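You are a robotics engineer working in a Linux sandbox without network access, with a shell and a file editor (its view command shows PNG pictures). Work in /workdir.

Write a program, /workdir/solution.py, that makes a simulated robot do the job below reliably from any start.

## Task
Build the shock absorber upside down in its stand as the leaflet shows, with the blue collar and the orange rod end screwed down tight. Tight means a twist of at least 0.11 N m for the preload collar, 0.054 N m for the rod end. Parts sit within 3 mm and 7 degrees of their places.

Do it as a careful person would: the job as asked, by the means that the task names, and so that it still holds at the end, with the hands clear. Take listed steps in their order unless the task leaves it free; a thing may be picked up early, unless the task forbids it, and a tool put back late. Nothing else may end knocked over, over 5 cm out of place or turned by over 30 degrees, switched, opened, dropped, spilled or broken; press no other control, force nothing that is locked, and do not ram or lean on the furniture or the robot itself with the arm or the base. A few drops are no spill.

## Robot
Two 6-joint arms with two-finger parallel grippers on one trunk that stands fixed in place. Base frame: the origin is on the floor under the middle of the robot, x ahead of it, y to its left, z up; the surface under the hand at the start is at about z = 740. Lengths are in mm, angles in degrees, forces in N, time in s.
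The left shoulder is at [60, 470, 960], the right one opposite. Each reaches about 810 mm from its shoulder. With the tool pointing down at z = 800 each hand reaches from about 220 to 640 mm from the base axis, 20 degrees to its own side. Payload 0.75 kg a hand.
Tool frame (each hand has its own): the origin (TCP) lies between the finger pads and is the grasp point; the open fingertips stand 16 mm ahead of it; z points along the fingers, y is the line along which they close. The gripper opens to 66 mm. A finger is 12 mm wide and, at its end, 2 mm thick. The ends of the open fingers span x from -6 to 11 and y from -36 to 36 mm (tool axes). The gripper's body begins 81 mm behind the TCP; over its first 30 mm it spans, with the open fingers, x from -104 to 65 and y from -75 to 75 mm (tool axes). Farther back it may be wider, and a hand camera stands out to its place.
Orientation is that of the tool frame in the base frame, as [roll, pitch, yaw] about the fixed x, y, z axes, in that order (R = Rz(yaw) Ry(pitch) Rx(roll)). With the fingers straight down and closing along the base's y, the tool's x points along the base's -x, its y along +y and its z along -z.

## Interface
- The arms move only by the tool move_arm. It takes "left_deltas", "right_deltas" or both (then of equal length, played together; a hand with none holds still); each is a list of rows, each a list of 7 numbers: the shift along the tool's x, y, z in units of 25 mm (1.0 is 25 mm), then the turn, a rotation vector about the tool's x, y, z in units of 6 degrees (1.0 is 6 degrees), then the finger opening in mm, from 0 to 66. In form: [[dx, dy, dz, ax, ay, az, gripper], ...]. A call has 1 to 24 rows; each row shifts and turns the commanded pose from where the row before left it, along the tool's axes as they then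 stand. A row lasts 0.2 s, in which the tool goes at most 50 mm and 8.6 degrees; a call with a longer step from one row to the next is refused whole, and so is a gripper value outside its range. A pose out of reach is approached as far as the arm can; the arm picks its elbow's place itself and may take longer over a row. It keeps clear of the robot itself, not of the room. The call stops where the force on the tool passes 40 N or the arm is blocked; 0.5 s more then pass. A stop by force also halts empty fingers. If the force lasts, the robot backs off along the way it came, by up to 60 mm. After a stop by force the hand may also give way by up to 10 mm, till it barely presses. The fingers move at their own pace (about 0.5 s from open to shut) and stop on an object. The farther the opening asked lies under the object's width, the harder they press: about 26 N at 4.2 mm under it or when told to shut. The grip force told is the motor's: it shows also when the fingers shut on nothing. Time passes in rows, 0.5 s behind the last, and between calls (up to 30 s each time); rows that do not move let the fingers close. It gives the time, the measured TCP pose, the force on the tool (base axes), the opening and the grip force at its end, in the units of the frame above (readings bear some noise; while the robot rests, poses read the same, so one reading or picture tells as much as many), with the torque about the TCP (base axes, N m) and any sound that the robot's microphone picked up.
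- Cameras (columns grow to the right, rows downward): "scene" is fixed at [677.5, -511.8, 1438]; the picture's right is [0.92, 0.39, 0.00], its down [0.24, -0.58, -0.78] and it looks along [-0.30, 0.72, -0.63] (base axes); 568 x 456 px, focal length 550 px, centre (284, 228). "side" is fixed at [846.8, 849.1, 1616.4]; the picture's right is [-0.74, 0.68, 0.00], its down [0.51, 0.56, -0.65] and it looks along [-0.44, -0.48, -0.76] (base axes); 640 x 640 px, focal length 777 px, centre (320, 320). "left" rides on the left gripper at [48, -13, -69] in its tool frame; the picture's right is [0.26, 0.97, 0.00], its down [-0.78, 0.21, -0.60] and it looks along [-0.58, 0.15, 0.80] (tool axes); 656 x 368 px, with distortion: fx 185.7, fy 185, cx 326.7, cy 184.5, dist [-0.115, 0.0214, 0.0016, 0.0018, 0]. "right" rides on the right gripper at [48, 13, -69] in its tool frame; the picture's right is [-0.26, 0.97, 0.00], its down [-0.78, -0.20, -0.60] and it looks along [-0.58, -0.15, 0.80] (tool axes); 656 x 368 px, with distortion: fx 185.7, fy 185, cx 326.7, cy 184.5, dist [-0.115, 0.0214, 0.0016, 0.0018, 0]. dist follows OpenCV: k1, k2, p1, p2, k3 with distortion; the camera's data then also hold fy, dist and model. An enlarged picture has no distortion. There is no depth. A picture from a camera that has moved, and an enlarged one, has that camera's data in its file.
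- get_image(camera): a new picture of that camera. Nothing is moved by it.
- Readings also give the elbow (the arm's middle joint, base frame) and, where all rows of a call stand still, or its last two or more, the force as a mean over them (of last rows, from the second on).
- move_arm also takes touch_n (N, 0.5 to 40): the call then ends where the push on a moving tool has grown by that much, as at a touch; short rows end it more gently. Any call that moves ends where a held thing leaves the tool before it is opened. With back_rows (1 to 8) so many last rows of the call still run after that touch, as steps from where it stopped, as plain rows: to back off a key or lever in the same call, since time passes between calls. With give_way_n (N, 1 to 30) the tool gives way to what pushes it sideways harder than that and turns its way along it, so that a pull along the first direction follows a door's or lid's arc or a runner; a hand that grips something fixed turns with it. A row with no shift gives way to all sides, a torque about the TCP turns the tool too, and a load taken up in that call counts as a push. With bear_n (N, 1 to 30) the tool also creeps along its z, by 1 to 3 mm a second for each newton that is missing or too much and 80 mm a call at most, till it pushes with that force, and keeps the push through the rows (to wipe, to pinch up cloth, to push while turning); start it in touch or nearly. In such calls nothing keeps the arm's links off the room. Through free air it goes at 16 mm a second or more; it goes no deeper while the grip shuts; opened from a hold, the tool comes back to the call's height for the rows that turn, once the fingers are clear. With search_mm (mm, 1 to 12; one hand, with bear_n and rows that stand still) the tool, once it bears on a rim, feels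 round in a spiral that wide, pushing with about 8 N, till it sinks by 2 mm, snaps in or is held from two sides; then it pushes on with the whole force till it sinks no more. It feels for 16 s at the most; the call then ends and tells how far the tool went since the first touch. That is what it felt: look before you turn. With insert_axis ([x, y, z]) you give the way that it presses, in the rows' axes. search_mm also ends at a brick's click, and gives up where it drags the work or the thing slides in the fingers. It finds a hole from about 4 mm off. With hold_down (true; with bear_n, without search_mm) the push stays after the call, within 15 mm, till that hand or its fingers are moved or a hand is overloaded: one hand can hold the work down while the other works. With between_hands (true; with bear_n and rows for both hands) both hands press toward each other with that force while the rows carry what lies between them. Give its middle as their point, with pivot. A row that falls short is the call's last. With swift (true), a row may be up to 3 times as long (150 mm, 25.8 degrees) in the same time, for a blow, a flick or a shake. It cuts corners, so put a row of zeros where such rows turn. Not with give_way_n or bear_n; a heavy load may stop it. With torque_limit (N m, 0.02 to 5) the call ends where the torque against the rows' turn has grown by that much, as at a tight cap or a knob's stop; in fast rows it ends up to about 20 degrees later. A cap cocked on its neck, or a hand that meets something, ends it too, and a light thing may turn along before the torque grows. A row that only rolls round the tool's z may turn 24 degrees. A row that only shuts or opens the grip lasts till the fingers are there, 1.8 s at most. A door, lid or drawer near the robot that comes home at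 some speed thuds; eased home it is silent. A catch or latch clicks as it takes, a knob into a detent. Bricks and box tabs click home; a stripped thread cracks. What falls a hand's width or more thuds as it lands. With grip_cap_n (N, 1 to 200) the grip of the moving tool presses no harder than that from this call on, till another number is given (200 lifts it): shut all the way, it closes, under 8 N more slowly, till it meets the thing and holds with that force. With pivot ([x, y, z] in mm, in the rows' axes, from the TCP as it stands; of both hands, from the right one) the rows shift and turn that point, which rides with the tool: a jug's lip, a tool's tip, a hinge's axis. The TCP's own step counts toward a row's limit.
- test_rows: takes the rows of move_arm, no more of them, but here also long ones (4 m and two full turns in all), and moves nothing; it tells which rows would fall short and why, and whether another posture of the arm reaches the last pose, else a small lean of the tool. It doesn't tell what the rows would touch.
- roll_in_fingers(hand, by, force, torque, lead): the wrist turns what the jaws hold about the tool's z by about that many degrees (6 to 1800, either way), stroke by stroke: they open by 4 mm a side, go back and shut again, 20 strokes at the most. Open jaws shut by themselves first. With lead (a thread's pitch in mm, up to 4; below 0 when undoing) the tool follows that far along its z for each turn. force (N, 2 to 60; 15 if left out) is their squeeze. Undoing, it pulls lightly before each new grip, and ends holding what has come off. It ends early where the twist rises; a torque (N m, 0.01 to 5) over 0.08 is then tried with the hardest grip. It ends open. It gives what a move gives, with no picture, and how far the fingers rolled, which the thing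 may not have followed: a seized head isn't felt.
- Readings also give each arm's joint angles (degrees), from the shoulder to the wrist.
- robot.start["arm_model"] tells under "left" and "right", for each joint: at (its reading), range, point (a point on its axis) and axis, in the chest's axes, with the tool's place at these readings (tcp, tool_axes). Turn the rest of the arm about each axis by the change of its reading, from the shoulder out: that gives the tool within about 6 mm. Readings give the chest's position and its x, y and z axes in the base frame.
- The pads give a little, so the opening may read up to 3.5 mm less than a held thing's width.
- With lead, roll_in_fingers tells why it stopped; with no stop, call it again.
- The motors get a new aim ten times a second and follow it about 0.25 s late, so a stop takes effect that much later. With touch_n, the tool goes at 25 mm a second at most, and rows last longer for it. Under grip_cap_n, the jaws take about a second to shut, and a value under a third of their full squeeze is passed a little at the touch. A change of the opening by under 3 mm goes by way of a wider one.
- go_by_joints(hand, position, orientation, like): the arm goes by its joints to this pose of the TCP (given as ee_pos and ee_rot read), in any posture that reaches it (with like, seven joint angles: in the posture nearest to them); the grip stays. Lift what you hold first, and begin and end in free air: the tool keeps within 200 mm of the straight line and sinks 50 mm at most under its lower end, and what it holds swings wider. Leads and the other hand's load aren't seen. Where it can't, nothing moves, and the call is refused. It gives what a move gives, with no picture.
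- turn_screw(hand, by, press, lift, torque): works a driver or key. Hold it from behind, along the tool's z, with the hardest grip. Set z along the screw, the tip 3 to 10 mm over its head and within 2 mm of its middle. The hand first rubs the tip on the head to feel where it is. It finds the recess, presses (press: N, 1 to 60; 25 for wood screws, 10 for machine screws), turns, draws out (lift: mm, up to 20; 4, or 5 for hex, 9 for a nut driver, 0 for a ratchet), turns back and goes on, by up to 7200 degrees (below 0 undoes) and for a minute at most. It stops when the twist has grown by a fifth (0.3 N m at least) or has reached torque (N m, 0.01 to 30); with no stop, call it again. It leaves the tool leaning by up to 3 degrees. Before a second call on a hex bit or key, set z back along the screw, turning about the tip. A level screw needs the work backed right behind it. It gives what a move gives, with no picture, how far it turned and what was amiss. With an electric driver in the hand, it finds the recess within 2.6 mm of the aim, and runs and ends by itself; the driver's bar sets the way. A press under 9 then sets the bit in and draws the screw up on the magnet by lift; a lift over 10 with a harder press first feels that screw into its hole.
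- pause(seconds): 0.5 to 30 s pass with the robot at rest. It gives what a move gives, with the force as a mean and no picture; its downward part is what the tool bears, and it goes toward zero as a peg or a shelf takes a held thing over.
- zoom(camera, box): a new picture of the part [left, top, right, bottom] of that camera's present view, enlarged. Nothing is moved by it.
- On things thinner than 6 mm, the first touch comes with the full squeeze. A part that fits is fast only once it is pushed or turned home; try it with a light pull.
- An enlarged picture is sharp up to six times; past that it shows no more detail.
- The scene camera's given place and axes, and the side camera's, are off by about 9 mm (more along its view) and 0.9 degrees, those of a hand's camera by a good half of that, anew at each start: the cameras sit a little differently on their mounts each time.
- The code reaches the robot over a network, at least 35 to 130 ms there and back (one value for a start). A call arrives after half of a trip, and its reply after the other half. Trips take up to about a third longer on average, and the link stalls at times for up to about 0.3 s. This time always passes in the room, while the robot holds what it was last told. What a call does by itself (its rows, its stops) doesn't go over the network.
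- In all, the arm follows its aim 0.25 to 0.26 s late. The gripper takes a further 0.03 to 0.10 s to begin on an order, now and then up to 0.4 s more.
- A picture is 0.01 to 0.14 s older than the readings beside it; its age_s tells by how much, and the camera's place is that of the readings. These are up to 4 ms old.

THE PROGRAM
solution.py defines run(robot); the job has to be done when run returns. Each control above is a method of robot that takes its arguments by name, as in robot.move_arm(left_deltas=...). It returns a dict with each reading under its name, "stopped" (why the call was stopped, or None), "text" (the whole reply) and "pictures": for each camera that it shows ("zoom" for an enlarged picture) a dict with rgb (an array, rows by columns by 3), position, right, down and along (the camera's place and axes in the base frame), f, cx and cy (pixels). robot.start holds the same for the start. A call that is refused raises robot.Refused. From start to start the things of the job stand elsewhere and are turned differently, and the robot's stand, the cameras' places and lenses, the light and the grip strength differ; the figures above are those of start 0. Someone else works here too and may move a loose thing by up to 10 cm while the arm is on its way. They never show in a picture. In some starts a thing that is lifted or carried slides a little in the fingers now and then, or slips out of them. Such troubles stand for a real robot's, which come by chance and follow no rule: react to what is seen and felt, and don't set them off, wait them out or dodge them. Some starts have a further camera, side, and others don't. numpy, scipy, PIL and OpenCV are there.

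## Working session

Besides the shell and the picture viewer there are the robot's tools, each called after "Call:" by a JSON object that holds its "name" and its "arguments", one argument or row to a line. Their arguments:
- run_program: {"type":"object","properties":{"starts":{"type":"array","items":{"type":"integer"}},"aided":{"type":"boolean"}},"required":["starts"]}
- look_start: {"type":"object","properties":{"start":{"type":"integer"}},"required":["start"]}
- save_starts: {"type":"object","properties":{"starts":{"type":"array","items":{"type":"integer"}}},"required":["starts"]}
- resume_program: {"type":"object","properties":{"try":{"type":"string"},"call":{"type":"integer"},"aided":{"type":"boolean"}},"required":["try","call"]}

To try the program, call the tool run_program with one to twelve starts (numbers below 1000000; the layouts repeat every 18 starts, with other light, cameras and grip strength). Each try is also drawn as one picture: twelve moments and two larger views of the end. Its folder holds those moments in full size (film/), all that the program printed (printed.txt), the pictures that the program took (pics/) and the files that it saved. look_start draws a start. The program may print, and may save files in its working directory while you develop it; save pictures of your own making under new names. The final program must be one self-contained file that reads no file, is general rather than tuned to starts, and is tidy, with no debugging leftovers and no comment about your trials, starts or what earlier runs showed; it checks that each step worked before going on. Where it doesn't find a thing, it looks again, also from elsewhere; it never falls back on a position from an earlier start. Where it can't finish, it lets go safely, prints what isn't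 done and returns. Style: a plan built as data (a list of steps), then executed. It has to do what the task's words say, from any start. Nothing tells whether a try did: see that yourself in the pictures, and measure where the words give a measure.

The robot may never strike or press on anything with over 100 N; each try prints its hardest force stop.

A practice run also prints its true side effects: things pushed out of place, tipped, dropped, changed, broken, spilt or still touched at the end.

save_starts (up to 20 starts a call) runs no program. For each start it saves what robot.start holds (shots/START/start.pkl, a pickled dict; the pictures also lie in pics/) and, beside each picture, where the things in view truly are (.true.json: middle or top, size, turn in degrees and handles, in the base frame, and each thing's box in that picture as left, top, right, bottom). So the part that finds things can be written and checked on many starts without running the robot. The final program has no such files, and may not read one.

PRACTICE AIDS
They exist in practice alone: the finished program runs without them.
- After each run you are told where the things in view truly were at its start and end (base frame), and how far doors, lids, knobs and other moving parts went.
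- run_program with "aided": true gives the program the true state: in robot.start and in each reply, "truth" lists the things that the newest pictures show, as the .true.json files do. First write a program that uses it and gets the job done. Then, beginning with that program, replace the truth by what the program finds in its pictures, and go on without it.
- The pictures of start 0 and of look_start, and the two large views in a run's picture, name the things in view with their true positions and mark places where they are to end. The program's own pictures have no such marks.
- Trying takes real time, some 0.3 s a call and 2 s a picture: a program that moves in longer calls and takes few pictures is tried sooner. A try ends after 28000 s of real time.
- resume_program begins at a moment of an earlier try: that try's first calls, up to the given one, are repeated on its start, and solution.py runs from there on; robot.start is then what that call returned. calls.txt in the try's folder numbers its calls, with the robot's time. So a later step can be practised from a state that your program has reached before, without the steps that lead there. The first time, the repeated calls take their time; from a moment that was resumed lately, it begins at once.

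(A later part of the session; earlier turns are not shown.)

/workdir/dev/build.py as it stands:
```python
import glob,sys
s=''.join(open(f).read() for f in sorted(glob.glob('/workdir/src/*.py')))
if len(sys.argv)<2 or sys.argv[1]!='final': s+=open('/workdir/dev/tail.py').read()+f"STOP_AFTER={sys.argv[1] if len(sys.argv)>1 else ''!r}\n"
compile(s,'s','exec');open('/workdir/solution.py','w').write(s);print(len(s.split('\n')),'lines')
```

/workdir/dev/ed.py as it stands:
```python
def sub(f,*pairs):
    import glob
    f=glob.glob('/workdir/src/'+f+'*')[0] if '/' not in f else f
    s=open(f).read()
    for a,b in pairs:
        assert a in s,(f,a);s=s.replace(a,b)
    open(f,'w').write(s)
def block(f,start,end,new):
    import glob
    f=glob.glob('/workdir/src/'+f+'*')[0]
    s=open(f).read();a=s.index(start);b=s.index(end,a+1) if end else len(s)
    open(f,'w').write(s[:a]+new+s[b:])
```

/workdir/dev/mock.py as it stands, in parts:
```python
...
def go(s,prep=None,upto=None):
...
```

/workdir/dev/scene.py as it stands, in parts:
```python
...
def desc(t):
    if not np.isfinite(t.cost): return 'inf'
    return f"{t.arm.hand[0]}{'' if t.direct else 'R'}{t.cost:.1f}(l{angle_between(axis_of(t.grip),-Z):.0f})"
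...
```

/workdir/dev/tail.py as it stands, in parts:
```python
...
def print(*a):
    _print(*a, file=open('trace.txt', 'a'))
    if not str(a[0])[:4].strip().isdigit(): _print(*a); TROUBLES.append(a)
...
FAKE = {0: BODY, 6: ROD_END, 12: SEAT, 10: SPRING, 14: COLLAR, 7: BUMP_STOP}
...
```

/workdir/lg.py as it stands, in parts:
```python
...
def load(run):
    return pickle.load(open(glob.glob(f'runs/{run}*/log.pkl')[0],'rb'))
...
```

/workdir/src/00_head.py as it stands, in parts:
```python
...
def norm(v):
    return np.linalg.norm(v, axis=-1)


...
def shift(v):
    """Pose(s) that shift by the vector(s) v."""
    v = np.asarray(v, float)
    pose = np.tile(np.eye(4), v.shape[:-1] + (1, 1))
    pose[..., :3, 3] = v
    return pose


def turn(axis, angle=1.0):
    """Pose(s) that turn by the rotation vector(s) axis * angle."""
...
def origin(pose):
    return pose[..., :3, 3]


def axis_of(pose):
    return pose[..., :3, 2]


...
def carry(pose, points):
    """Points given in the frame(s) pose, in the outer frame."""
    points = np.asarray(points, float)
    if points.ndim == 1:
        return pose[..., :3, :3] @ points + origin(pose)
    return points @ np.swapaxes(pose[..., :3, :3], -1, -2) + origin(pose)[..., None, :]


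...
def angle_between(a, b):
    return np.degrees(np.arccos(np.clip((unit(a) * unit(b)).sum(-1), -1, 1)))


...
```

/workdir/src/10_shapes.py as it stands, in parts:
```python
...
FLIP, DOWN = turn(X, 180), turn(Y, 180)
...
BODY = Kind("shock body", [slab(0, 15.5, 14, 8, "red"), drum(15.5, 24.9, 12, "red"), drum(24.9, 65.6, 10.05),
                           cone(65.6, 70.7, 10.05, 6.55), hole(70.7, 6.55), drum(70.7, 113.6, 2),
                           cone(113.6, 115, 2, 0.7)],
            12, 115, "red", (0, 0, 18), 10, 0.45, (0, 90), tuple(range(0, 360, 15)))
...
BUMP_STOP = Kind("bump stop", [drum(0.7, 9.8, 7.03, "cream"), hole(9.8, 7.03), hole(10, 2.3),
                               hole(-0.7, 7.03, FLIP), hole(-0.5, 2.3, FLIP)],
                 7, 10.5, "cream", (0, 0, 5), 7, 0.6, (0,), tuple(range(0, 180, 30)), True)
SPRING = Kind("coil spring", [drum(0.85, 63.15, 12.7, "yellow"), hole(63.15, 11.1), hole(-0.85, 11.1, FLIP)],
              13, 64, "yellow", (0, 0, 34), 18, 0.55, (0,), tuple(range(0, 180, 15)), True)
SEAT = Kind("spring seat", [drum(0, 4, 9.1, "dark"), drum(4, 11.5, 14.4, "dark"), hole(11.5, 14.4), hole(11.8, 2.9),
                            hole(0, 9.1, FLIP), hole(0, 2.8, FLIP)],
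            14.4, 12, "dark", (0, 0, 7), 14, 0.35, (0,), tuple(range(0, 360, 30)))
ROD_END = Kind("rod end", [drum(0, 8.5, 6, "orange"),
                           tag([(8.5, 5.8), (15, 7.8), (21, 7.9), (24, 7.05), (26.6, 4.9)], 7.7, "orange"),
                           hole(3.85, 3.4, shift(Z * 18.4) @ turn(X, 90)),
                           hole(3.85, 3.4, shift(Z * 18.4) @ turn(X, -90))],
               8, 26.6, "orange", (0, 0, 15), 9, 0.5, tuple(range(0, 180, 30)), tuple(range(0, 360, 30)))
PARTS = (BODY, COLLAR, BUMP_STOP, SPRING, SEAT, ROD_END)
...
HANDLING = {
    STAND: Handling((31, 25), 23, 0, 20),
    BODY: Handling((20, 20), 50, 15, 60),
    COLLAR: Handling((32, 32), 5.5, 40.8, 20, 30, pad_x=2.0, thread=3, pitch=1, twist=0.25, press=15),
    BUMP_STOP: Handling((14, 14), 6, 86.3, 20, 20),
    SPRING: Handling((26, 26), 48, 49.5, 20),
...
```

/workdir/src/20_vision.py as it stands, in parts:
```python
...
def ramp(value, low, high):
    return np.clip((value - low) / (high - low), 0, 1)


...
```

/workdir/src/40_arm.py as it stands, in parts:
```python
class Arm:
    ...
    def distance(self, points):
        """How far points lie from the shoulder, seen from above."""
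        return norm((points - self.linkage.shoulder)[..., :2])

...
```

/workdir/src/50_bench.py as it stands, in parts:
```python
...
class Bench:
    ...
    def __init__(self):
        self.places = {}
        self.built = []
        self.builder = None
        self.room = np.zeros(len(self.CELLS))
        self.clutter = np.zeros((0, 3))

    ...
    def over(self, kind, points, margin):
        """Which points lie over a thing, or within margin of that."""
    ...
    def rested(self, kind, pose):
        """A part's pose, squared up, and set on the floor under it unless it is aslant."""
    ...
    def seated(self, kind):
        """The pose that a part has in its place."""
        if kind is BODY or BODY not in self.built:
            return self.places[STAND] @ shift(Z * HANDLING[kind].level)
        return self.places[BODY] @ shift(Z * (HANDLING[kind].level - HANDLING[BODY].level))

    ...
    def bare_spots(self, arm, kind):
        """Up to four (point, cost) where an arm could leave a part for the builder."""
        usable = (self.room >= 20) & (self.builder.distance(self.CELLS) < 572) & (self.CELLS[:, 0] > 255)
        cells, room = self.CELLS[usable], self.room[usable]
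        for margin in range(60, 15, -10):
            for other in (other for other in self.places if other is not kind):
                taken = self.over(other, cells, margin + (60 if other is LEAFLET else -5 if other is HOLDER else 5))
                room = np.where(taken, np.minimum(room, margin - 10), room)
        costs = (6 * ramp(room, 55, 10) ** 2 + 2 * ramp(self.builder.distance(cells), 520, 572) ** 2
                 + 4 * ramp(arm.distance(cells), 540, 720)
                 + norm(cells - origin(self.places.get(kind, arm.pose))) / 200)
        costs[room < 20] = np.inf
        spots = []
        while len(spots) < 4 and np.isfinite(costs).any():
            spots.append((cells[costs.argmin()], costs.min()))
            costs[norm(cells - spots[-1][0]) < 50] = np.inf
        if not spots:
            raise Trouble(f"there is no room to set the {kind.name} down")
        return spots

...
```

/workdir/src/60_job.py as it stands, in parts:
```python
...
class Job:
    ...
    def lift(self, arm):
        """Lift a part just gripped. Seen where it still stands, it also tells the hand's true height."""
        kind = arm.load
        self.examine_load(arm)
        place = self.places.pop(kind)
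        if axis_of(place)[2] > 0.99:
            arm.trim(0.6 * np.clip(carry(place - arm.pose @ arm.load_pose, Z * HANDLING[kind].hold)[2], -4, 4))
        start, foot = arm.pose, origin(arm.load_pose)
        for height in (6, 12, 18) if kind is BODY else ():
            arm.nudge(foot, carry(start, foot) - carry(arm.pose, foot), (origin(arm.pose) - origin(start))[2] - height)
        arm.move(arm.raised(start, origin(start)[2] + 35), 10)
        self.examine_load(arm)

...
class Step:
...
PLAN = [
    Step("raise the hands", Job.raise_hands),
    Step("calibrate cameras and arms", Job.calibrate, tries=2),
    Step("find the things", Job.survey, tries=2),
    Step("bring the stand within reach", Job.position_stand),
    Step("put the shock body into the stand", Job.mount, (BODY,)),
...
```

```bash
cd /workdir/dev; export OMP_NUM_THREADS=1 OPENBLAS_NUM_THREADS=1; cat > d5.py <<'E'
from mock import *
_h=Job.hover
def hv(s,a):
    r=_h(s,a)
    if r is None: print('  hover none',a.load.name,carry(a.load_pose,Z*HANDLING[a.load].hold),angle_between(axis_of(a.load_pose),-Z))
    return r
Job.hover=hv
for s in eval(sys.argv[1]): go(s)
E
cat > d6.py <<'E'
from mock import *
rng=np.random.default_rng(int(sys.argv[1]))
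_c=Job.take
def tk(s,k): g=_c(s,k);SEQ.append(desc(g)) if k is KK else 0;return g
Job.take=tk
for k,R in ((BODY,turn(X,90)@turn(Z,40)),(BODY,turn(X,90)),(BODY,turn(X,90)@turn(Z,100)),(SEAT,FLIP),(SEAT,FLIP),(SPRING,turn(X,90)),(BUMP_STOP,turn(X,90)),(ROD_END,turn(X,90)),(ROD_END,turn(X,97))):
    SEQ=[];KK=k
    def prep(J,B):
        for p in PARTS[:PARTS.index(k)]: B.places[p]=B.seated(p);B.built.append(p)
        free=B.CELLS[(B.room>30)&(B.CELLS[:,0]>280)&(B.CELLS[:,0]<480)&(abs(B.CELLS[:,1])<250)&~np.any([B.over(k,B.CELLS,40) for k in B.places],0)];c=free[rng.integers(len(free))]
        B.places[k]=B.rested(k,shift(c+Z*6)@turn(Z,rng.uniform(0,360))@R@shift(-Z*k.height/2))
    PLAN[:]=[Step('up',Job.raise_hands),Step(k.name,Job.mount,(k,))]
    go(rng.integers(18),prep);print('   ',k.name,SEQ,flush=True)
E
(P=1 python d5.py "(13,6,12)" > /tmp/p1a.txt 2>&1 & timeout 560 python d6.py 1 > /tmp/p1b.txt 2>&1; wait; cat /tmp/p1a.txt /tmp/p1b.txt | cut -c1-200 | head -70)
```

```text
put the preload collar on: the preload collar does not go into its place
put the rod end on: the rod end does not go into its place
put the rod end on: the rod end does not go into its place
13 FAILED put the rod end on
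put the coil spring on: the coil spring does not go into its place
6 ok calls 391 rows 2312 cpu 23 detours []
put the spring seat on: the spring seat does not go into its place
12 ok calls 377 rows 2093 cpu 19 detours []
8 ok calls 36 rows 336 cpu 8 detours []
    shock body ['l19.9(l55)']
0 ok calls 60 rows 490 cpu 30 detours []
    shock body ['rR13.6(l90)', 'l8.5(l45)']
4 ok calls 38 rows 340 cpu 6 detours [73]
    shock body ['r11.3(l45)']
4 ok calls 85 rows 620 cpu 38 detours []
    spring seat ['lR17.1(l155)', 'lR21.6(l140)', 'lR25.3(l60)', 'l0.3(l5)']
spring seat: the spring seat cannot be set down as it is held
spring seat: the spring seat cannot be set down as it is held
11 FAILED spring seat
    spring seat ['rR26.3(l140)']
15 ok calls 59 rows 473 cpu 11 detours []
    coil spring ['lR18.1(l40)', 'l0.0(l0)']
bump stop: no hand can get at the bump stop
bump stop: no hand can get at the bump stop
14 FAILED bump stop
    bump stop []
2 ok calls 50 rows 409 cpu 6 detours []
    rod end ['rR29.8(l55)', 'l1.7(l0)']
rod end: the rod end is still not in its place
rod end: the rod end is still not in its place
17 FAILED rod end
    rod end ['lR22.4(l90)', 'lR36.4(l60)', 'lR18.2(l10)', 'lR17.0(l0)', 'lR17.0(l0)', 'lR17.0(l0)', 'lR17.0(l0)', 'lR17.0(l0)', 'lR17.0(l0)', 'lR17.0(l0)', 'lR17.0(l0)', 'lR17.0(l0)', 'lR17.0(l0)', 'l
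```

```bash
cd /workdir/dev; export OMP_NUM_THREADS=1 OPENBLAS_NUM_THREADS=1; python - <<'E'
from ed import *
sub('50',('''                 + 4 * ramp(arm.distance(cells), 540, 720)
                 + norm(cells - origin(self.places.get(kind, arm.pose))) / 200)
''','''                 + 4 * ramp(arm.distance(cells), 540, 720)
                 + norm(cells - origin(self.places.get(kind, self.lifted_from))) / 200)
'''),('''        self.builder = None
''','''        self.builder = None
        self.lifted_from = np.eye(4)
'''))
sub('60',('        place = self.places.pop(kind)\n','        place = self.bench.lifted_from = self.places.pop(kind)\n'))
E
python mock.py "(1,)"; python build.py; cp -r ../src ../snap/src027
```

```text
1 ok calls 364 rows 2668 cpu 47 detours []
1912 lines
```

Call:
{"name": "run_program", "arguments": {
  "starts": [73,85,89,81,78,79,82,84,87,88,90,104],
  "aided": true
}}

```text
start 73: the program ran to its end; ended at 1281 s after 919 calls; force stops 0; side effects: none; picture: runs/027_start73/film.png
truly, at the start (base frame, mm): shock stand middle [459.0, 66.0, 755.0], turned 167.0 degrees; shock body middle [491.0, -60.0, 804.0], turned -93.0 degrees; bump stop middle [413.0, 170.0, 745.0], turned -108.0 degrees; coil spring middle [371.0, -17.0, 753.0], turned -98.0 degrees; spring seat middle [342.0, -277.0, 746.0], turned 93.0 degrees; preload collar middle [326.0, 5.0, 744.0], turned 166.0 degrees; rod end middle [430.0, -110.0, 759.0], turned -109.0 degrees; shock parts holder middle [456.0, -108.0, 751.0], turned -93.0 degrees; throttle lever middle [590.0, -171.0, 796.0], slid to -0.0 (shut -22.0, open 22.0); transmitter power switch middle [578.0, -208.0, 780.0], turned to -12.0 degrees (shut -12.0, open 12.0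); steering wheel middle [596.0, -255.0, 789.0], turned to -0.0 degrees (shut -35.0, open 35.0); transmitter battery middle [613.0, -205.0, 786.0], turned -86.0 degrees; lamp board jig middle [585.0, -60.0, 749.0], turned -90.0 degrees; radio transmitter middle [607.0, -214.0, 788.0], turned -86.0 degrees; spare tailgate middle [593.0, 264.0, 745.0], turned -101.0 degrees; spare hood middle [611.0, 101.0, 744.0], turned -77.0 degrees
truly, at the end (base frame, mm): shock stand middle [459.0, 75.0, 755.0], turned 157.0 degrees; shock body middle [459.0, 75.0, 813.0], turned -26.0 degrees; bump stop middle [459.0, 75.0, 832.0], turned -136.0 degrees; coil spring middle [459.0, 75.0, 821.0], turned 80.0 degrees; spring seat middle [459.0, 75.0, 855.0], turned 92.0 degrees; preload collar middle [459.0, 75.0, 785.0], turned 170.0 degrees; rod end middle [459.0, 75.0, 875.0], turned 49.0 degrees; leaflet middle [420.0, 516.0, 873.0], turned -89.0 degrees; left tow shackle middle [372.0, -610.0, 827.0], turned to 0.0 degrees (shut 0.0, open 100.0); temperature dial middle [462.0, -552.0, 816.0], turned to 0.0 degrees (shut 0.0, open 240.0); sandpaper sheet middle [383.0, -546.0, 741.0], its own corners [[406.0, -494.0, 740.0], [327.0, -536.0, 740.0], [360.0, -598.0, 740.0], [439.0, -556.0, 740.0]], 100% lying open; soldering station middle [567.0, -549.0, 794.0], turned -90.0 degrees; iron cord middle [534.0, -425.0, 748.0]; left front truck wheel middle [304.0, -706.0, 793.0], turned to 0.0 degrees (shut 0.0, open 360.0); steering wheel middle [596.0, -255.0, 789.0], turned to -0.0 degrees (shut -35.0, open 35.0); soldering iron middle [652.0, -365.0, 788.0], turned -90.0 degrees
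truly, parts that move: throttle lever slides from -22 (shut) to 22 (open) mm: -0 at the start, -0 to -0 on the way, -0 at the end; transmitter power switch turns from -12 (shut) to 12 (open) degrees: -12 at the start, -12 to -12 on the way, -12 at the end; steering wheel turns from -35 (shut) to 35 (open) degrees: -0 at the start, -0 to -0 on the way, -0 at the end; temperature dial turns from 0 (shut) to 240 (open) degrees: 0 at the start, 0 to 0 on the way, 0 at the end; left tow shackle turns from 0 (shut) to 100 (open) degrees: 0 at the start, 0 to 0 on the way, 0 at the end; tie rod slides from -8 (shut) to 8 (open) mm: 0 at the start, 0 to 0 on the way, 0 at the end; left steering knuckle turns from -14 (shut) to 14 (open) degrees: 0 at the start, 0 to 0 on the way, 0 at the end; left front truck wheel turns from 0 (shut) to 360 (open) degrees: 0 at the start, 0 to 0 on the way, 0 at the end
The shock absorber is built.

start 85: the program ran to its end; ended at 807 s after 484 calls; force stops 0; side effects: none; picture: runs/027_start85/film.png
truly, at the start (base frame, mm): shock stand middle [465.0, 11.0, 755.0], turned 103.0 degrees; shock body middle [473.0, -102.0, 804.0], turned -90.0 degrees; bump stop middle [449.0, -313.0, 745.0], turned 44.0 degrees; coil spring middle [378.0, 60.0, 772.0], turned -139.0 degrees; spring seat middle [500.0, -318.0, 746.0], turned -4.0 degrees; preload collar middle [322.0, -131.0, 744.0], turned -127.0 degrees; rod end middle [331.0, 1.0, 753.0], turned 168.0 degrees; steering wheel middle [596.0, -305.0, 789.0], turned to -0.0 degrees (shut -35.0, open 35.0); transmitter power switch middle [578.0, -258.0, 780.0], turned to -12.0 degrees (shut -12.0, open 12.0); throttle lever middle [590.0, -221.0,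 796.0], slid to -0.0 (shut -22.0, open 22.0); shock parts holder middle [440.0, -152.0, 751.0], turned -90.0 degrees; transmitter battery middle [613.0, -255.0, 786.0], turned -86.0 degrees; radio transmitter middle [607.0, -264.0, 788.0], turned -86.0 degrees; temperature dial middle [462.0, -602.0, 816.0], turned to 0.0 degrees (shut 0.0, open 240.0); soldering station switch middle [444.0, -554.0, 762.0], turned to -12.0 degrees (shut -12.0, open 12.0); soldering iron middle [652.0, -415.0, 788.0], turned -90.0 degrees
truly, at the end (base frame, mm): shock stand middle [446.0, 41.0, 755.0], turned 96.0 degrees; shock body middle [441.0, 113.0, 761.0], turned 62.0 degrees; bump stop middle [380.0, 35.0, 746.0], turned -86.0 degrees; coil spring middle [378.0, 60.0, 772.0], turned -139.0 degrees; spring seat middle [500.0, -318.0, 746.0], turned -4.0 degrees; preload collar middle [445.0, 87.0, 770.0], turned 137.0 degrees; rod end middle [331.0, 1.0, 753.0], turned 168.0 degrees; leaflet middle [400.0, 423.0, 873.0], turned -86.0 degrees; temperature dial middle [462.0, -602.0, 816.0], turned to 0.0 degrees (shut 0.0, open 240.0); left tow shackle middle [372.0, -660.0, 827.0], turned to 0.0 degrees (shut 0.0, open 100.0); soldering station switch middle [444.0, -554.0, 762.0], turned to -12.0 degrees (shut -12.0, open 12.0); right tow shackle middle [428.0, -660.0, 827.0], turned to 0.0 degrees (shut 0.0, open 100.0); soldering station middle [567.0, -600.0, 794.0], turned -90.0 degrees; sandpaper sheet middle [383.0, -596.0, 741.0], its own corners [[406.0, -544.0, 740.0], [327.0, -586.0, 740.0], [360.0, -648.0, 740.0], [439.0, -606.0, 740.0]], 100% lying open; iron cord middle [534.0, -475.0, 748.0]; steering wheel middle [596.0, -305.0, 789.0], turned to -0.0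 degrees (shut -35.0, open 35.0)
truly, parts that move: steering wheel turns from -35 (shut) to 35 (open) degrees: -0 at the start, -0 to -0 on the way, -0 at the end; transmitter power switch turns from -12 (shut) to 12 (open) degrees: -12 at the start, -12 to -12 on the way, -12 at the end; throttle lever slides from -22 (shut) to 22 (open) mm: -0 at the start, -0 to -0 on the way, -0 at the end; temperature dial turns from 0 (shut) to 240 (open) degrees: 0 at the start, 0 to 0 on the way, 0 at the end; soldering station switch turns from -12 (shut) to 12 (open) degrees: -12 at the start, -12 to -12 on the way, -12 at the end; left tow shackle turns from 0 (shut) to 100 (open) degrees: 0 at the start, 0 to 0 on the way, 0 at the end; right tow shackle turns from 0 (shut) to 100 (open) degrees: 0 at the start, 0 to 0 on the way, 0 at the end
put the bump stop on: no hand can get at the bump stop
put the bump stop on: no hand can get at the bump stop
put the bump stop on: no hand can get at the bump stop
put the bump stop on: no hand can get at the bump stop
put the bump stop on: no hand can get at the bump stop
put the bump stop on: no hand can get at the bump stop
Not done: put the bump stop on; put the coil spring on; put the spring seat on; put the rod end on; screw the rod end tight; look the finished shock over; take the hands clear

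start 89: the program ran to its end; ended at 1017 s after 757 calls; force stops 0; side effects: none; picture: runs/027_start89/film.png
truly, at the start (base frame, mm): shock stand middle [346.0, 226.0, 755.0], turned -167.0 degrees; shock body middle [366.0, -10.0, 804.0], turned -83.0 degrees; bump stop middle [239.0, 42.0, 745.0], turned 61.0 degrees; coil spring middle [270.0, -205.0, 772.0], turned -144.0 degrees; spring seat middle [323.0, 75.0, 746.0], turned 89.0 degrees; preload collar middle [232.0, -50.0, 744.0], turned -9.0 degrees; rod end middle [398.0, 92.0, 753.0], turned -134.0 degrees; leaflet middle [286.0, 510.0, 873.0], turned -91.0 degrees; shock parts holder middle [341.0, -64.0, 751.0], turned -83.0 degrees; throttle lever middle [490.0, -121.0, 796.0], slid to -0.0 (shut -22.0, open 22.0); roof hatch middle [493.0, 463.0, 744.0], turned -73.0 degrees; spare tailgate middle [493.0, 314.0, 745.0], turned -101.0 degrees; transmitter power switch middle [478.0, -158.0, 780.0], turned to -12.0 degrees (shut -12.0, open 12.0); lamp board jig middle [485.0, -10.0, 749.0], turned -90.0 degrees; nylon mount block middle [478.0, 572.0, 753.0], turned -109.0 degrees; transmitter battery middle [513.0, -155.0, 786.0], turned -86.0 degrees
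truly, at the end (base frame, mm): shock stand middle [367.0, 185.0, 755.0], turned -176.0 degrees; shock body middle [367.0, 185.0, 813.0], turned 1.0 degrees; bump stop middle [367.0, 186.0, 832.0], turned 19.0 degrees; coil spring middle [367.0, 185.0, 821.0], turned 128.0 degrees; spring seat middle [367.0, 185.0, 855.0], turned 115.0 degrees; preload collar middle [367.0, 185.0, 785.0], turned 107.0 degrees; rod end middle [367.0, 185.0, 875.0], turned -87.0 degrees; leaflet middle [286.0, 510.0, 873.0], turned -91.0 degrees; temperature dial middle [362.0, -502.0, 816.0], turned to 0.0 degrees (shut 0.0, open 240.0); left tow shackle middle [272.0, -560.0, 827.0], turned to 0.0 degrees (shut 0.0, open 100.0); soldering station middle [467.0, -500.0, 794.0], turned -90.0 degrees; sandpaper sheet middle [283.0, -496.0, 741.0], its own corners [[306.0, -444.0, 740.0], [227.0, -486.0, 740.0], [260.0, -548.0, 740.0], [339.0, -506.0, 740.0]], 100% lying open; iron cord middle [434.0, -375.0, 748.0]; soldering iron middle [552.0, -315.0, 788.0], turned -90.0 degrees; steering wheel middle [496.0, -205.0, 789.0], turned to -0.0 degrees (shut -35.0, open 35.0); spare tailgate middle [493.0, 314.0, 745.0], turned -101.0 degrees
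truly, parts that move: throttle lever slides from -22 (shut) to 22 (open) mm: -0 at the start, -0 to -0 on the way, -0 at the end; transmitter power switch turns from -12 (shut) to 12 (open) degrees: -12 at the start, -12 to -12 on the way, -12 at the end; steering wheel turns from -35 (shut) to 35 (open) degrees: -0 at the start, -0 to -0 on the way, -0 at the end; temperature dial turns from 0 (shut) to 240 (open) degrees: 0 at the start, 0 to 0 on the way, 0 at the end; right tow shackle turns from 0 (shut) to 100 (open) degrees: 0 at the start, 0 to 0 on the way, 0 at the end; left tow shackle turns from 0 (shut) to 100 (open) degrees: 0 at the start, 0 to 0 on the way, 0 at the end; left steering knuckle turns from -14 (shut) to 14 (open) degrees: 0 at the start, 0 to 0 on the way, 0 at the end
The shock absorber is built.

start 81: the program ran to its end; ended at 1334 s after 871 calls; force stops 0; side effects: none; picture: runs/027_start81/film.png
truly, at the start (base frame, mm): shock stand middle [502.0, 119.0, 755.0], turned 50.0 degrees; shock body middle [533.0, 1.0, 804.0], turned -93.0 degrees; bump stop middle [444.0, -51.0, 751.0], turned -149.0 degrees; coil spring middle [367.0, -3.0, 772.0], turned 68.0 degrees; spring seat middle [547.0, -181.0, 746.0], turned 172.0 degrees; preload collar middle [478.0, -154.0, 744.0], turned 76.0 degrees; rod end middle [517.0, -80.0, 759.0], turned -102.0 degrees; shock parts holder middle [499.0, -48.0, 751.0], turned -93.0 degrees; transmitter power switch middle [628.0, -158.0, 780.0], turned to -12.0 degrees (shut -12.0, open 12.0); steering wheel middle [646.0, -205.0, 789.0], turned to -0.0 degrees (shut -35.0, open 35.0); throttle lever middle [640.0, -121.0, 796.0], slid to -0.0 (shut -22.0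, open 22.0); soldering station switch middle [494.0, -454.0, 762.0], turned to -12.0 degrees (shut -12.0, open 12.0); transmitter battery middle [663.0, -155.0, 786.0], turned -86.0 degrees; radio transmitter middle [657.0, -164.0, 788.0], turned -86.0 degrees; iron cord middle [584.0, -375.0, 748.0]; temperature dial middle [512.0, -502.0, 816.0], turned to 0.0 degrees (shut 0.0, open 240.0)
truly, at the end (base frame, mm): shock stand middle [509.0, 118.0, 755.0], turned 35.0 degrees; shock body middle [509.0, 118.0, 813.0], turned -148.0 degrees; bump stop middle [509.0, 119.0, 832.0], turned -113.0 degrees; coil spring middle [510.0, 119.0, 821.0], turned 88.0 degrees; spring seat middle [510.0, 118.0, 855.0], turned 174.0 degrees; preload collar middle [509.0, 118.0, 785.0], turned -16.0 degrees; rod end middle [509.0, 118.0, 875.0], turned 63.0 degrees; leaflet middle [449.0, 504.0, 873.0], turned -96.0 degrees; temperature dial middle [512.0, -502.0, 816.0], turned to 0.0 degrees (shut 0.0, open 240.0); soldering station switch middle [494.0, -454.0, 762.0], turned to -12.0 degrees (shut -12.0, open 12.0); sandpaper sheet middle [433.0, -496.0, 741.0], its own corners [[456.0, -444.0, 740.0], [377.0, -486.0, 740.0], [410.0, -548.0, 740.0], [489.0, -506.0, 740.0]], 100% lying open; left front truck wheel middle [354.0, -656.0, 793.0], turned to 0.0 degrees (shut 0.0, open 360.0); soldering station middle [617.0, -500.0, 794.0], turned -90.0 degrees
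truly, parts that move: transmitter power switch turns from -12 (shut) to 12 (open) degrees: -12 at the start, -12 to -12 on the way, -12 at the end; steering wheel turns from -35 (shut) to 35 (open) degrees: -0 at the start, -0 to -0 on the way, -0 at the end; throttle lever slides from -22 (shut) to 22 (open) mm: -0 at the start, -0 to -0 on the way, -0 at the end; soldering station switch turns from -12 (shut) to 12 (open) degrees: -12 at the start, -12 to -12 on the way, -12 at the end; temperature dial turns from 0 (shut) to 240 (open) degrees: 0 at the start, 0 to 0 on the way, 0 at the end; left tow shackle turns from 0 (shut) to 100 (open) degrees: 0 at the start, 0 to 0 on the way, 0 at the end; right tow shackle turns from 0 (shut) to 100 (open) degrees: 0 at the start, 0 to 0 on the way, 0 at the end; left front truck wheel turns from 0 (shut) to 360 (open) degrees: 0 at the start, 0 to 0 on the way, 0 at the end
put the spring seat on: the spring seat is not where it was
The shock absorber is built.

start 78: the program ran to its end; ended at 816 s after 533 calls; force stops 0; side effects: none; picture: runs/027_start78/film.png
truly, at the start (base frame, mm): shock stand middle [393.0, 208.0, 755.0], turned -81.0 degrees; shock body middle [451.0, 72.0, 804.0], turned -97.0 degrees; bump stop middle [375.0, 114.0, 751.0], turned -138.0 degrees; coil spring middle [506.0, 15.0, 772.0], turned -143.0 degrees; spring seat middle [478.0, 239.0, 746.0], turned -177.0 degrees; preload collar middle [308.0, 38.0, 744.0], turned 108.0 degrees; rod end middle [511.0, -25.0, 753.0], turned 23.0 degrees; truck body shell middle [400.0, -733.0, 892.0], turned -90.0 degrees; model truck middle [400.0, -709.0, 834.0], turned -90.0 degrees; battery pack middle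 [378.0, -740.0, 834.0], turned -90.0 degrees; truck power switch middle [456.0, -762.0, 837.0], turned to -12.0 degrees (shut -12.0, open 12.0); left front truck wheel middle [304.0, -556.0, 793.0], turned to 0.0 degrees (shut 0.0, open 360.0); leaflet middle [404.0, 542.0, 873.0], turned -95.0 degrees; right front truck wheel middle [496.0, -556.0, 793.0], turned to 0.0 degrees (shut 0.0, open 360.0); temperature dial middle [462.0, -402.0, 816.0], turned to 0.0 degrees (shut 0.0, open 240.0); spare tailgate middle [593.0, 414.0, 745.0], turned -101.0 degrees
truly, at the end (base frame, mm): shock stand middle [393.0, 208.0, 755.0], turned -84.0 degrees; shock body middle [393.0, 209.0, 813.0], turned -84.0 degrees; bump stop middle [393.0, 209.0, 832.0], turned -144.0 degrees; coil spring middle [393.0, 210.0, 821.0], turned -114.0 degrees; spring seat middle [393.0, 209.0, 855.0], turned 160.0 degrees; preload collar middle [393.0, 209.0, 785.0], turned 93.0 degrees; rod end middle [407.0, -24.0, 754.0], turned -157.0 degrees; shock parts holder middle [411.0, 27.0, 751.0], turned -97.0 degrees; throttle lever middle [590.0, -21.0, 796.0], slid to -0.0 (shut -22.0, open 22.0); transmitter power switch middle [578.0, -58.0, 780.0], turned to -12.0 degrees (shut -12.0, open 12.0); steering wheel middle [596.0, -105.0, 789.0], turned to -0.0 degrees (shut -35.0, open 35.0); transmitter battery middle [613.0, -55.0, 786.0], turned -86.0 degrees; radio transmitter middle [607.0, -64.0, 788.0], turned -86.0 degrees; lamp board jig middle [585.0, 90.0, 749.0], turned -90.0 degrees; lamp lead middle [650.0, 53.0, 744.0]; soldering iron middle [652.0, -215.0, 788.0], turned -90.0 degrees
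truly, parts that move: truck power switch turns from -12 (shut) to 12 (open) degrees: -12 at the start, -12 to -12 on the way, -12 at the end; left front truck wheel turns from 0 (shut) to 360 (open) degrees: 0 at the start, 0 to 0 on the way, 0 at the end; right front truck wheel turns from 0 (shut) to 360 (open) degrees: 0 at the start, 0 to 0 on the way, 0 at the end; temperature dial turns from 0 (shut) to 240 (open) degrees: 0 at the start, 0 to 0 on the way, 0 at the end; soldering station switch turns from -12 (shut) to 12 (open) degrees: -12 at the start, -12 to -12 on the way, -12 at the end; throttle lever slides from -22 (shut) to 22 (open) mm: -0 at the start, -0 to -0 on the way, -0 at the end; transmitter power switch turns from -12 (shut) to 12 (open) degrees: -12 at the start, -12 to -12 on the way, -12 at the end; steering wheel turns from -35 (shut) to 35 (open) degrees: -0 at the start, -0 to -0 on the way, -0 at the end
put the rod end on: fake drop
put the rod end on: the fingers missed the rod end
Traceback (most recent call last):
  File "solution.py", line 1889, in run
    try: _run(LOG)
         ~~~~^^^^^
  File "solution.py", line 1800, in run
    if not perform(robot, job, step):
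           ~~~~~~~^^^^^^^^^^^^^^^^^^
  File "solution.py", line 1883, in perform
    say(f'STEP {step.what}  t={LOG.t:.0f} real={time.time() - T0:.0f} cpu={time.process_time():.0f}'); r = _perform(robot, job, step)
                                                                                                           ~~~~~~~~^^^^^^^^^^^^^^^^^^
  File "solution.py", line 1790, in perform
    step.action(job, *step.arguments)
    ~~~~~~~~~~~^^^^^^^^^^^^^^^^^^^^^^
  File "solution.py", line 1684, in mount
    grasp = self.take(kind)
  File "solution.py", line 1501, in take
    grasp = self.approach(kind)
  File "solution.py", line 1470, in approach
    grasp = self.choose_grasp(kind)
  File "solution.py", line 1851, in g
    r = f(self, *a, **k); x = after and after(self, r, *a)
  File "solution.py", line 1461, in choose_grasp
    grasp = bench.grasp(arm, kind, bench.resting_costs, least_lean, most_lean)
  File "solution.py", line 1179, in grasp
    costs += placing_costs(arm, kind, grips if kind is BODY and not least_lean else grips[:1])[1].min(0)
             ~~~~~~~~~~~~~^^^^^^^^^^^^^^^^^^^^^^^^^^^^^^^^^^^^^^^^^^^^^^^^^^^^^^^^^^^^^^^^^^^^
  File "solution.py", line 1158, in resting_costs
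    above = arm.strain(arm.linkage.angles(hovering(down, 50)))
  File "solution.py", line 710, in strain
    cost += 4 * (norm(origin(poses - snag)) < 50) * (norm(rotation_vector(poses @ inverse(snag))) < 25)
                                                          ~~~~~~~~~~~~~~~^^^^^^^^^^^^^^^^^^^^^^^
  File "solution.py", line 60, in rotation_vector
    return Rotation.from_matrix(pose[..., :3, :3]).as_rotvec(degrees=True)
           ~~~~~~~~~~~~~~~~~~~~^^^^^^^^^^^^^^^^^^^
  File "scipy/spatial/transform/_rotation.pyx", line 1128, in scipy.spatial.transform._rotation.Rotation.from_matrix
ValueError: Expected `matrix` to have shape (3, 3) or (N, 3, 3), got (144, 1, 3, 3)

start 79: the program ran to its end; ended at 1165 s after 751 calls; force stops 0; side effects: none; picture: runs/027_start79/film.png
truly, at the start (base frame, mm): shock stand middle [467.0, 225.0, 755.0], turned 9.0 degrees; shock body middle [462.0, 42.0, 804.0], turned -90.0 degrees; bump stop middle [502.0, -26.0, 745.0], turned 53.0 degrees; coil spring middle [324.0, 85.0, 772.0], turned 108.0 degrees; spring seat middle [380.0, -72.0, 752.0], turned 132.0 degrees; preload collar middle [438.0, 129.0, 744.0], turned 80.0 degrees; rod end middle [329.0, -8.0, 753.0], turned -117.0 degrees; shock parts holder middle [430.0, -8.0, 751.0], turned -90.0 degrees; spare hood middle [611.0, 201.0, 744.0], turned -77.0 degrees; spare tailgate middle [593.0, 364.0, 745.0], turned -101.0 degrees; lamp board jig middle [585.0, 40.0, 749.0], turned -90.0 degrees; throttle lever middle [590.0, -71.0, 796.0], slid to -0.0 (shut -22.0, open 22.0); transmitter power switch middle [578.0, -108.0, 780.0], turned to -12.0 degrees (shut -12.0, open 12.0); steering wheel middle [596.0, -155.0, 789.0],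 turned to -0.0 degrees (shut -35.0, open 35.0); leaflet middle [414.0, 582.0, 873.0], turned -93.0 degrees; transmitter battery middle [613.0, -105.0, 786.0], turned -86.0 degrees
truly, at the end (base frame, mm): shock stand middle [468.0, 225.0, 755.0], turned 4.0 degrees; shock body middle [468.0, 225.0, 813.0], turned 1.0 degrees; bump stop middle [468.0, 225.0, 832.0], turned 95.0 degrees; coil spring middle [468.0, 225.0, 821.0], turned 136.0 degrees; spring seat middle [468.0, 225.0, 855.0], turned 158.0 degrees; preload collar middle [468.0, 225.0, 785.0], turned 47.0 degrees; rod end middle [468.0, 225.0, 875.0], turned 17.0 degrees; left tow shackle middle [372.0, -510.0, 827.0], turned to 0.0 degrees (shut 0.0, open 100.0); right tow shackle middle [428.0, -510.0, 827.0], turned to 0.0 degrees (shut 0.0, open 100.0); temperature dial middle [462.0, -452.0, 816.0], turned to 0.0 degrees (shut 0.0, open 240.0); leaflet middle [414.0, 582.0, 873.0], turned -93.0 degrees; soldering station switch middle [444.0, -404.0, 762.0], turned to -12.0 degrees (shut -12.0, open 12.0); sandpaper sheet middle [383.0, -446.0, 741.0], its own corners [[406.0, -394.0, 740.0], [327.0, -436.0, 740.0], [360.0, -498.0, 740.0], [439.0, -456.0, 740.0]], 100% lying open; left front truck wheel middle [304.0, -606.0, 793.0], turned to 0.0 degrees (shut 0.0, open 360.0); soldering station middle [567.0, -449.0, 794.0], turned -90.0 degrees; right front truck wheel middle [496.0, -606.0, 793.0], turned to 0.0 degrees (shut 0.0, open 360.0)
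truly, parts that move: throttle lever slides from -22 (shut) to 22 (open) mm: -0 at the start, -0 to -0 on the way, -0 at the end; transmitter power switch turns from -12 (shut) to 12 (open) degrees: -12 at the start, -12 to -12 on the way, -12 at the end; steering wheel turns from -35 (shut) to 35 (open) degrees: -0 at the start, -0 to -0 on the way, -0 at the end; temperature dial turns from 0 (shut) to 240 (open) degrees: 0 at the start, 0 to 0 on the way, 0 at the end; left tow shackle turns from 0 (shut) to 100 (open) degrees: 0 at the start, 0 to 0 on the way, 0 at the end; right tow shackle turns from 0 (shut) to 100 (open) degrees: 0 at the start, 0 to 0 on the way, 0 at the end; soldering station switch turns from -12 (shut) to 12 (open) degrees: -12 at the start, -12 to -12 on the way, -12 at the end; left front truck wheel turns from 0 (shut) to 360 (open) degrees: 0 at the start, 0 to 0 on the way, 0 at the end
put the bump stop on: fake drop
The shock absorber is built.

start 82: the program ran to its end; ended at 470 s after 307 calls; force stops 0; side effects: sh stop is still touched; picture: runs/027_start82/film.png
truly, at the start (base frame, mm): shock stand middle [425.0, 242.0, 755.0], turned -173.0 degrees; shock body middle [463.0, 95.0, 804.0], turned -90.0 degrees; bump stop middle [506.0, -76.0, 745.0], turned 117.0 degrees; coil spring middle [519.0, 133.0, 772.0], turned -18.0 degrees; spring seat middle [334.0, 169.0, 746.0], turned 67.0 degrees; preload collar middle [450.0, 146.0, 748.0], turned 65.0 degrees; rod end middle [366.0, -24.0, 753.0], turned -77.0 degrees; shock parts holder middle [431.0, 45.0, 751.0], turned -90.0 degrees; throttle lever middle [590.0, -21.0, 796.0], slid to -0.0 (shut -22.0, open 22.0); transmitter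 power switch middle [578.0, -58.0, 780.0], turned to -12.0 degrees (shut -12.0, open 12.0); steering wheel middle [596.0, -105.0, 789.0], turned to -0.0 degrees (shut -35.0, open 35.0); transmitter battery middle [613.0, -55.0, 786.0], turned -86.0 degrees; radio transmitter middle [607.0, -64.0, 788.0], turned -86.0 degrees; lamp board jig middle [585.0, 90.0, 749.0], turned -90.0 degrees; soldering iron middle [652.0, -215.0, 788.0], turned -90.0 degrees; iron cord middle [534.0, -275.0, 748.0]
truly, at the end (base frame, mm): shock stand middle [425.0, 243.0, 755.0], turned -179.0 degrees; shock body middle [425.0, 243.0, 813.0], turned -2.0 degrees; bump stop middle [300.0, -2.0, 907.0], turned -158.0 degrees; coil spring middle [519.0, 133.0, 772.0], turned -18.0 degrees; spring seat middle [334.0, 169.0, 746.0], turned 67.0 degrees; preload collar middle [425.0, 243.0, 785.0], turned 103.0 degrees; rod end middle [366.0, -24.0, 753.0], turned -77.0 degrees; shock parts holder middle [432.0, 45.0, 751.0], turned -90.0 degrees; throttle lever middle [590.0, -21.0, 796.0], slid to -0.0 (shut -22.0, open 22.0); transmitter power switch middle [578.0, -58.0, 780.0], turned to -12.0 degrees (shut -12.0, open 12.0); steering wheel middle [596.0, -105.0, 789.0], turned to -0.0 degrees (shut -35.0, open 35.0); radio transmitter middle [607.0, -64.0, 788.0], turned -86.0 degrees; transmitter battery middle [613.0, -55.0, 786.0], turned -86.0 degrees; lamp board jig middle [585.0, 90.0, 749.0], turned -90.0 degrees; leaflet middle [393.0, 585.0, 873.0], turned -89.0 degrees; lamp lead middle [650.0, 53.0, 744.0]
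truly, parts that move: throttle lever slides from -22 (shut) to 22 (open) mm: -0 at the start, -0 to -0 on the way, -0 at the end; transmitter power switch turns from -12 (shut) to 12 (open) degrees: -12 at the start, -12 to -12 on the way, -12 at the end; steering wheel turns from -35 (shut) to 35 (open) degrees: -0 at the start, -0 to -0 on the way, -0 at the end; temperature dial turns from 0 (shut) to 240 (open) degrees: 0 at the start, 0 to 0 on the way, 0 at the end; left tow shackle turns from 0 (shut) to 100 (open) degrees: 0 at the start, 0 to 0 on the way, 0 at the end; right tow shackle turns from 0 (shut) to 100 (open) degrees: 0 at the start, 0 to 0 on the way, 0 at the end; soldering station switch turns from -12 (shut) to 12 (open) degrees: -12 at the start, -12 to -12 on the way, -12 at the end; tie rod slides from -8 (shut) to 8 (open) mm: 0 at the start, 0 to 0 on the way, 0 at the end
put the bump stop on: the bump stop cannot be set down as it is held
put the bump stop on: the bump stop cannot be set down as it is held
put the bump stop on: the bump stop cannot be set down as it is held
put the bump stop on: the bump stop cannot be set down as it is held
put the bump stop on: the bump stop cannot be set down as it is held
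put the bump stop on: the bump stop cannot be set down as it is held
put down what is held: the bump stop cannot be set down as it is held
put down what is held: the bump stop cannot be set down as it is held
Traceback (most recent call last):
  File "solution.py", line 1889, in run
    try: _run(LOG)
         ~~~~^^^^^
  File "solution.py", line 1802, in run
    perform(robot, job, last_step)
    ~~~~~~~^^^^^^^^^^^^^^^^^^^^^^^
  File "solution.py", line 1883, in perform
    say(f'STEP {step.what}  t={LOG.t:.0f} real={time.time() - T0:.0f} cpu={time.process_time():.0f}'); r = _perform(robot, job, step)
                                                                                                           ~~~~~~~~^^^^^^^^^^^^^^^^^^
  File "solution.py", line 1790, in perform
    step.action(job, *step.arguments)
    ~~~~~~~~~~~^^^^^^^^^^^^^^^^^^^^^^
  File "solution.py", line 1291, in withdraw
    self.park(arm)
    ~~~~~~~~~^^^^^
  File "solution.py", line 1278, in park
    arm.follow(self.bench.route(arm, goal))
    ~~~~~~~~~~^^^^^^^^^^^^^^^^^^^^^^^^^^^^^
  File "solution.py", line 755, in follow
    stopped = self._send(commands + commands[-1:] * 2)
  File "solution.py", line 1851, in g
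    r = f(self, *a, **k); x = after and after(self, r, *a)
  File "solution.py", line 737, in _send
    reply = self.robot.move_arm(**{self.hand + "_deltas": rows[first:first + 24].tolist()}, **options)
  File "solution.py", line 1821, in f
    if time.time() - T0 > LIMIT or len(TROUBLES) > MOST: raise SystemError('dev limit')
                                                         ^^^^^^^^^^^^^^^^^^^^^^^^^^^^^^
SystemError: dev limit

start 84: the program ran to its end; ended at 998 s after 683 calls; force stops 0; side effects: none; picture: runs/027_start84/film.png
truly, at the start (base frame, mm): shock stand middle [455.0, 183.0, 755.0], turned -172.0 degrees; shock body middle [478.0, 29.0, 804.0], turned -91.0 degrees; bump stop middle [333.0, 49.0, 745.0], turned -152.0 degrees; coil spring middle [314.0, -24.0, 772.0], turned -140.0 degrees; spring seat middle [389.0, -69.0, 752.0], turned -27.0 degrees; preload collar middle [362.0, 112.0, 744.0], turned -65.0 degrees; rod end middle [508.0, 90.0, 753.0], turned 162.0 degrees; shock parts holder middle [446.0, -20.0, 751.0], turned -91.0 degrees; throttle lever middle [590.0, -71.0, 796.0], slid to -0.0 (shut -22.0, open 22.0); transmitter power switch middle [578.0, -108.0, 780.0], turned to -12.0 degrees (shut -12.0, open 12.0); steering wheel middle [596.0, -155.0, 789.0], turned to -0.0 degrees (shut -35.0, open 35.0); spare hood middle [611.0, 200.0, 744.0], turned -77.0 degrees; transmitter battery middle [613.0, -105.0, 786.0], turned -86.0 degrees; radio transmitter middle [607.0, -114.0, 788.0], turned -86.0 degrees; spare tailgate middle [593.0, 364.0, 745.0], turned -101.0 degrees; leaflet middle [392.0, 552.0, 873.0], turned -88.0 degrees
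truly, at the end (base frame, mm): shock stand middle [458.0, 183.0, 755.0], turned -175.0 degrees; shock body middle [458.0, 183.0, 813.0], turned -178.0 degrees; bump stop middle [458.0, 183.0, 832.0], turned -125.0 degrees; coil spring middle [457.0, 183.0, 821.0], turned -123.0 degrees; spring seat middle [458.0, 183.0, 855.0], turned -7.0 degrees; preload collar middle [458.0, 183.0, 785.0], turned -78.0 degrees; rod end middle [458.0, 183.0, 875.0], turned -176.0 degrees; left tow shackle middle [372.0, -510.0, 827.0], turned to 0.0 degrees (shut 0.0, open 100.0); right tow shackle middle [428.0, -510.0, 827.0], turned to 0.0 degrees (shut 0.0, open 100.0); leaflet middle [392.0, 552.0, 873.0], turned -88.0 degrees; temperature dial middle [462.0, -452.0, 816.0], turned to 0.0 degrees (shut 0.0, open 240.0); tie rod middle [388.0, -573.0, 806.0], slid to 0.0 (shut -8.0, open 8.0); soldering station switch middle [444.0, -404.0, 762.0], turned to -12.0 degrees (shut -12.0, open 12.0); sandpaper sheet middle [383.0, -446.0, 741.0], its own corners [[406.0, -394.0, 740.0], [327.0, -436.0, 740.0], [360.0, -498.0, 740.0], [439.0, -456.0, 740.0]], 100% lying open; left steering knuckle middle [330.0, -603.0, 795.0], turned to 0.0 degrees (shut -14.0, open 14.0); left front truck wheel middle [304.0, -606.0, 793.0], turned to 0.0 degrees (shut 0.0, open 360.0)
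truly, parts that move: throttle lever slides from -22 (shut) to 22 (open) mm: -0 at the start, -0 to -0 on the way, -0 at the end; transmitter power switch turns from -12 (shut) to 12 (open) degrees: -12 at the start, -12 to -12 on the way, -12 at the end; steering wheel turns from -35 (shut) to 35 (open) degrees: -0 at the start, -0 to -0 on the way, -0 at the end; temperature dial turns from 0 (shut) to 240 (open) degrees: 0 at the start, 0 to 0 on the way, 0 at the end; left tow shackle turns from 0 (shut) to 100 (open) degrees: 0 at the start, 0 to 0 on the way, 0 at the end; right tow shackle turns from 0 (shut) to 100 (open) degrees: 0 at the start, 0 to 0 on the way, 0 at the end; soldering station switch turns from -12 (shut) to 12 (open) degrees: -12 at the start, -12 to -12 on the way, -12 at the end; tie rod slides from -8 (shut) to 8 (open) mm: 0 at the start, 0 to 0 on the way, 0 at the end
put the spring seat on: fake drop
The shock absorber is built.

start 87: the program ran to its end; ended at 1129 s after 754 calls; force stops 0; side effects: sh end is still touched; picture: runs/027_start87/film.png
truly, at the start (base frame, mm): shock stand middle [413.0, 109.0, 755.0], turned 108.0 degrees; shock body middle [477.0, -79.0, 804.0], turned -87.0 degrees; bump stop middle [318.0, -102.0, 745.0], turned -12.0 degrees; coil spring middle [519.0, 1.0, 772.0], turned 133.0 degrees; spring seat middle [343.0, -189.0, 746.0], turned 42.0 degrees; preload collar middle [302.0, -8.0, 744.0], turned 153.0 degrees; rod end middle [370.0, -2.0, 753.0], turned -114.0 degrees; shock parts holder middle [448.0, -131.0, 751.0], turned -87.0 degrees; throttle lever middle [590.0, -171.0, 796.0], slid to -0.0 (shut -22.0, open 22.0); transmitter power switch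 middle [578.0, -208.0, 780.0], turned to -12.0 degrees (shut -12.0, open 12.0); steering wheel middle [596.0, -255.0, 789.0], turned to -0.0 degrees (shut -35.0, open 35.0); transmitter battery middle [613.0, -205.0, 786.0], turned -86.0 degrees; radio transmitter middle [607.0, -214.0, 788.0], turned -86.0 degrees; lamp board jig middle [585.0, -60.0, 749.0], turned -90.0 degrees; lamp lead middle [650.0, -97.0, 744.0]; soldering iron middle [652.0, -365.0, 788.0], turned -90.0 degrees
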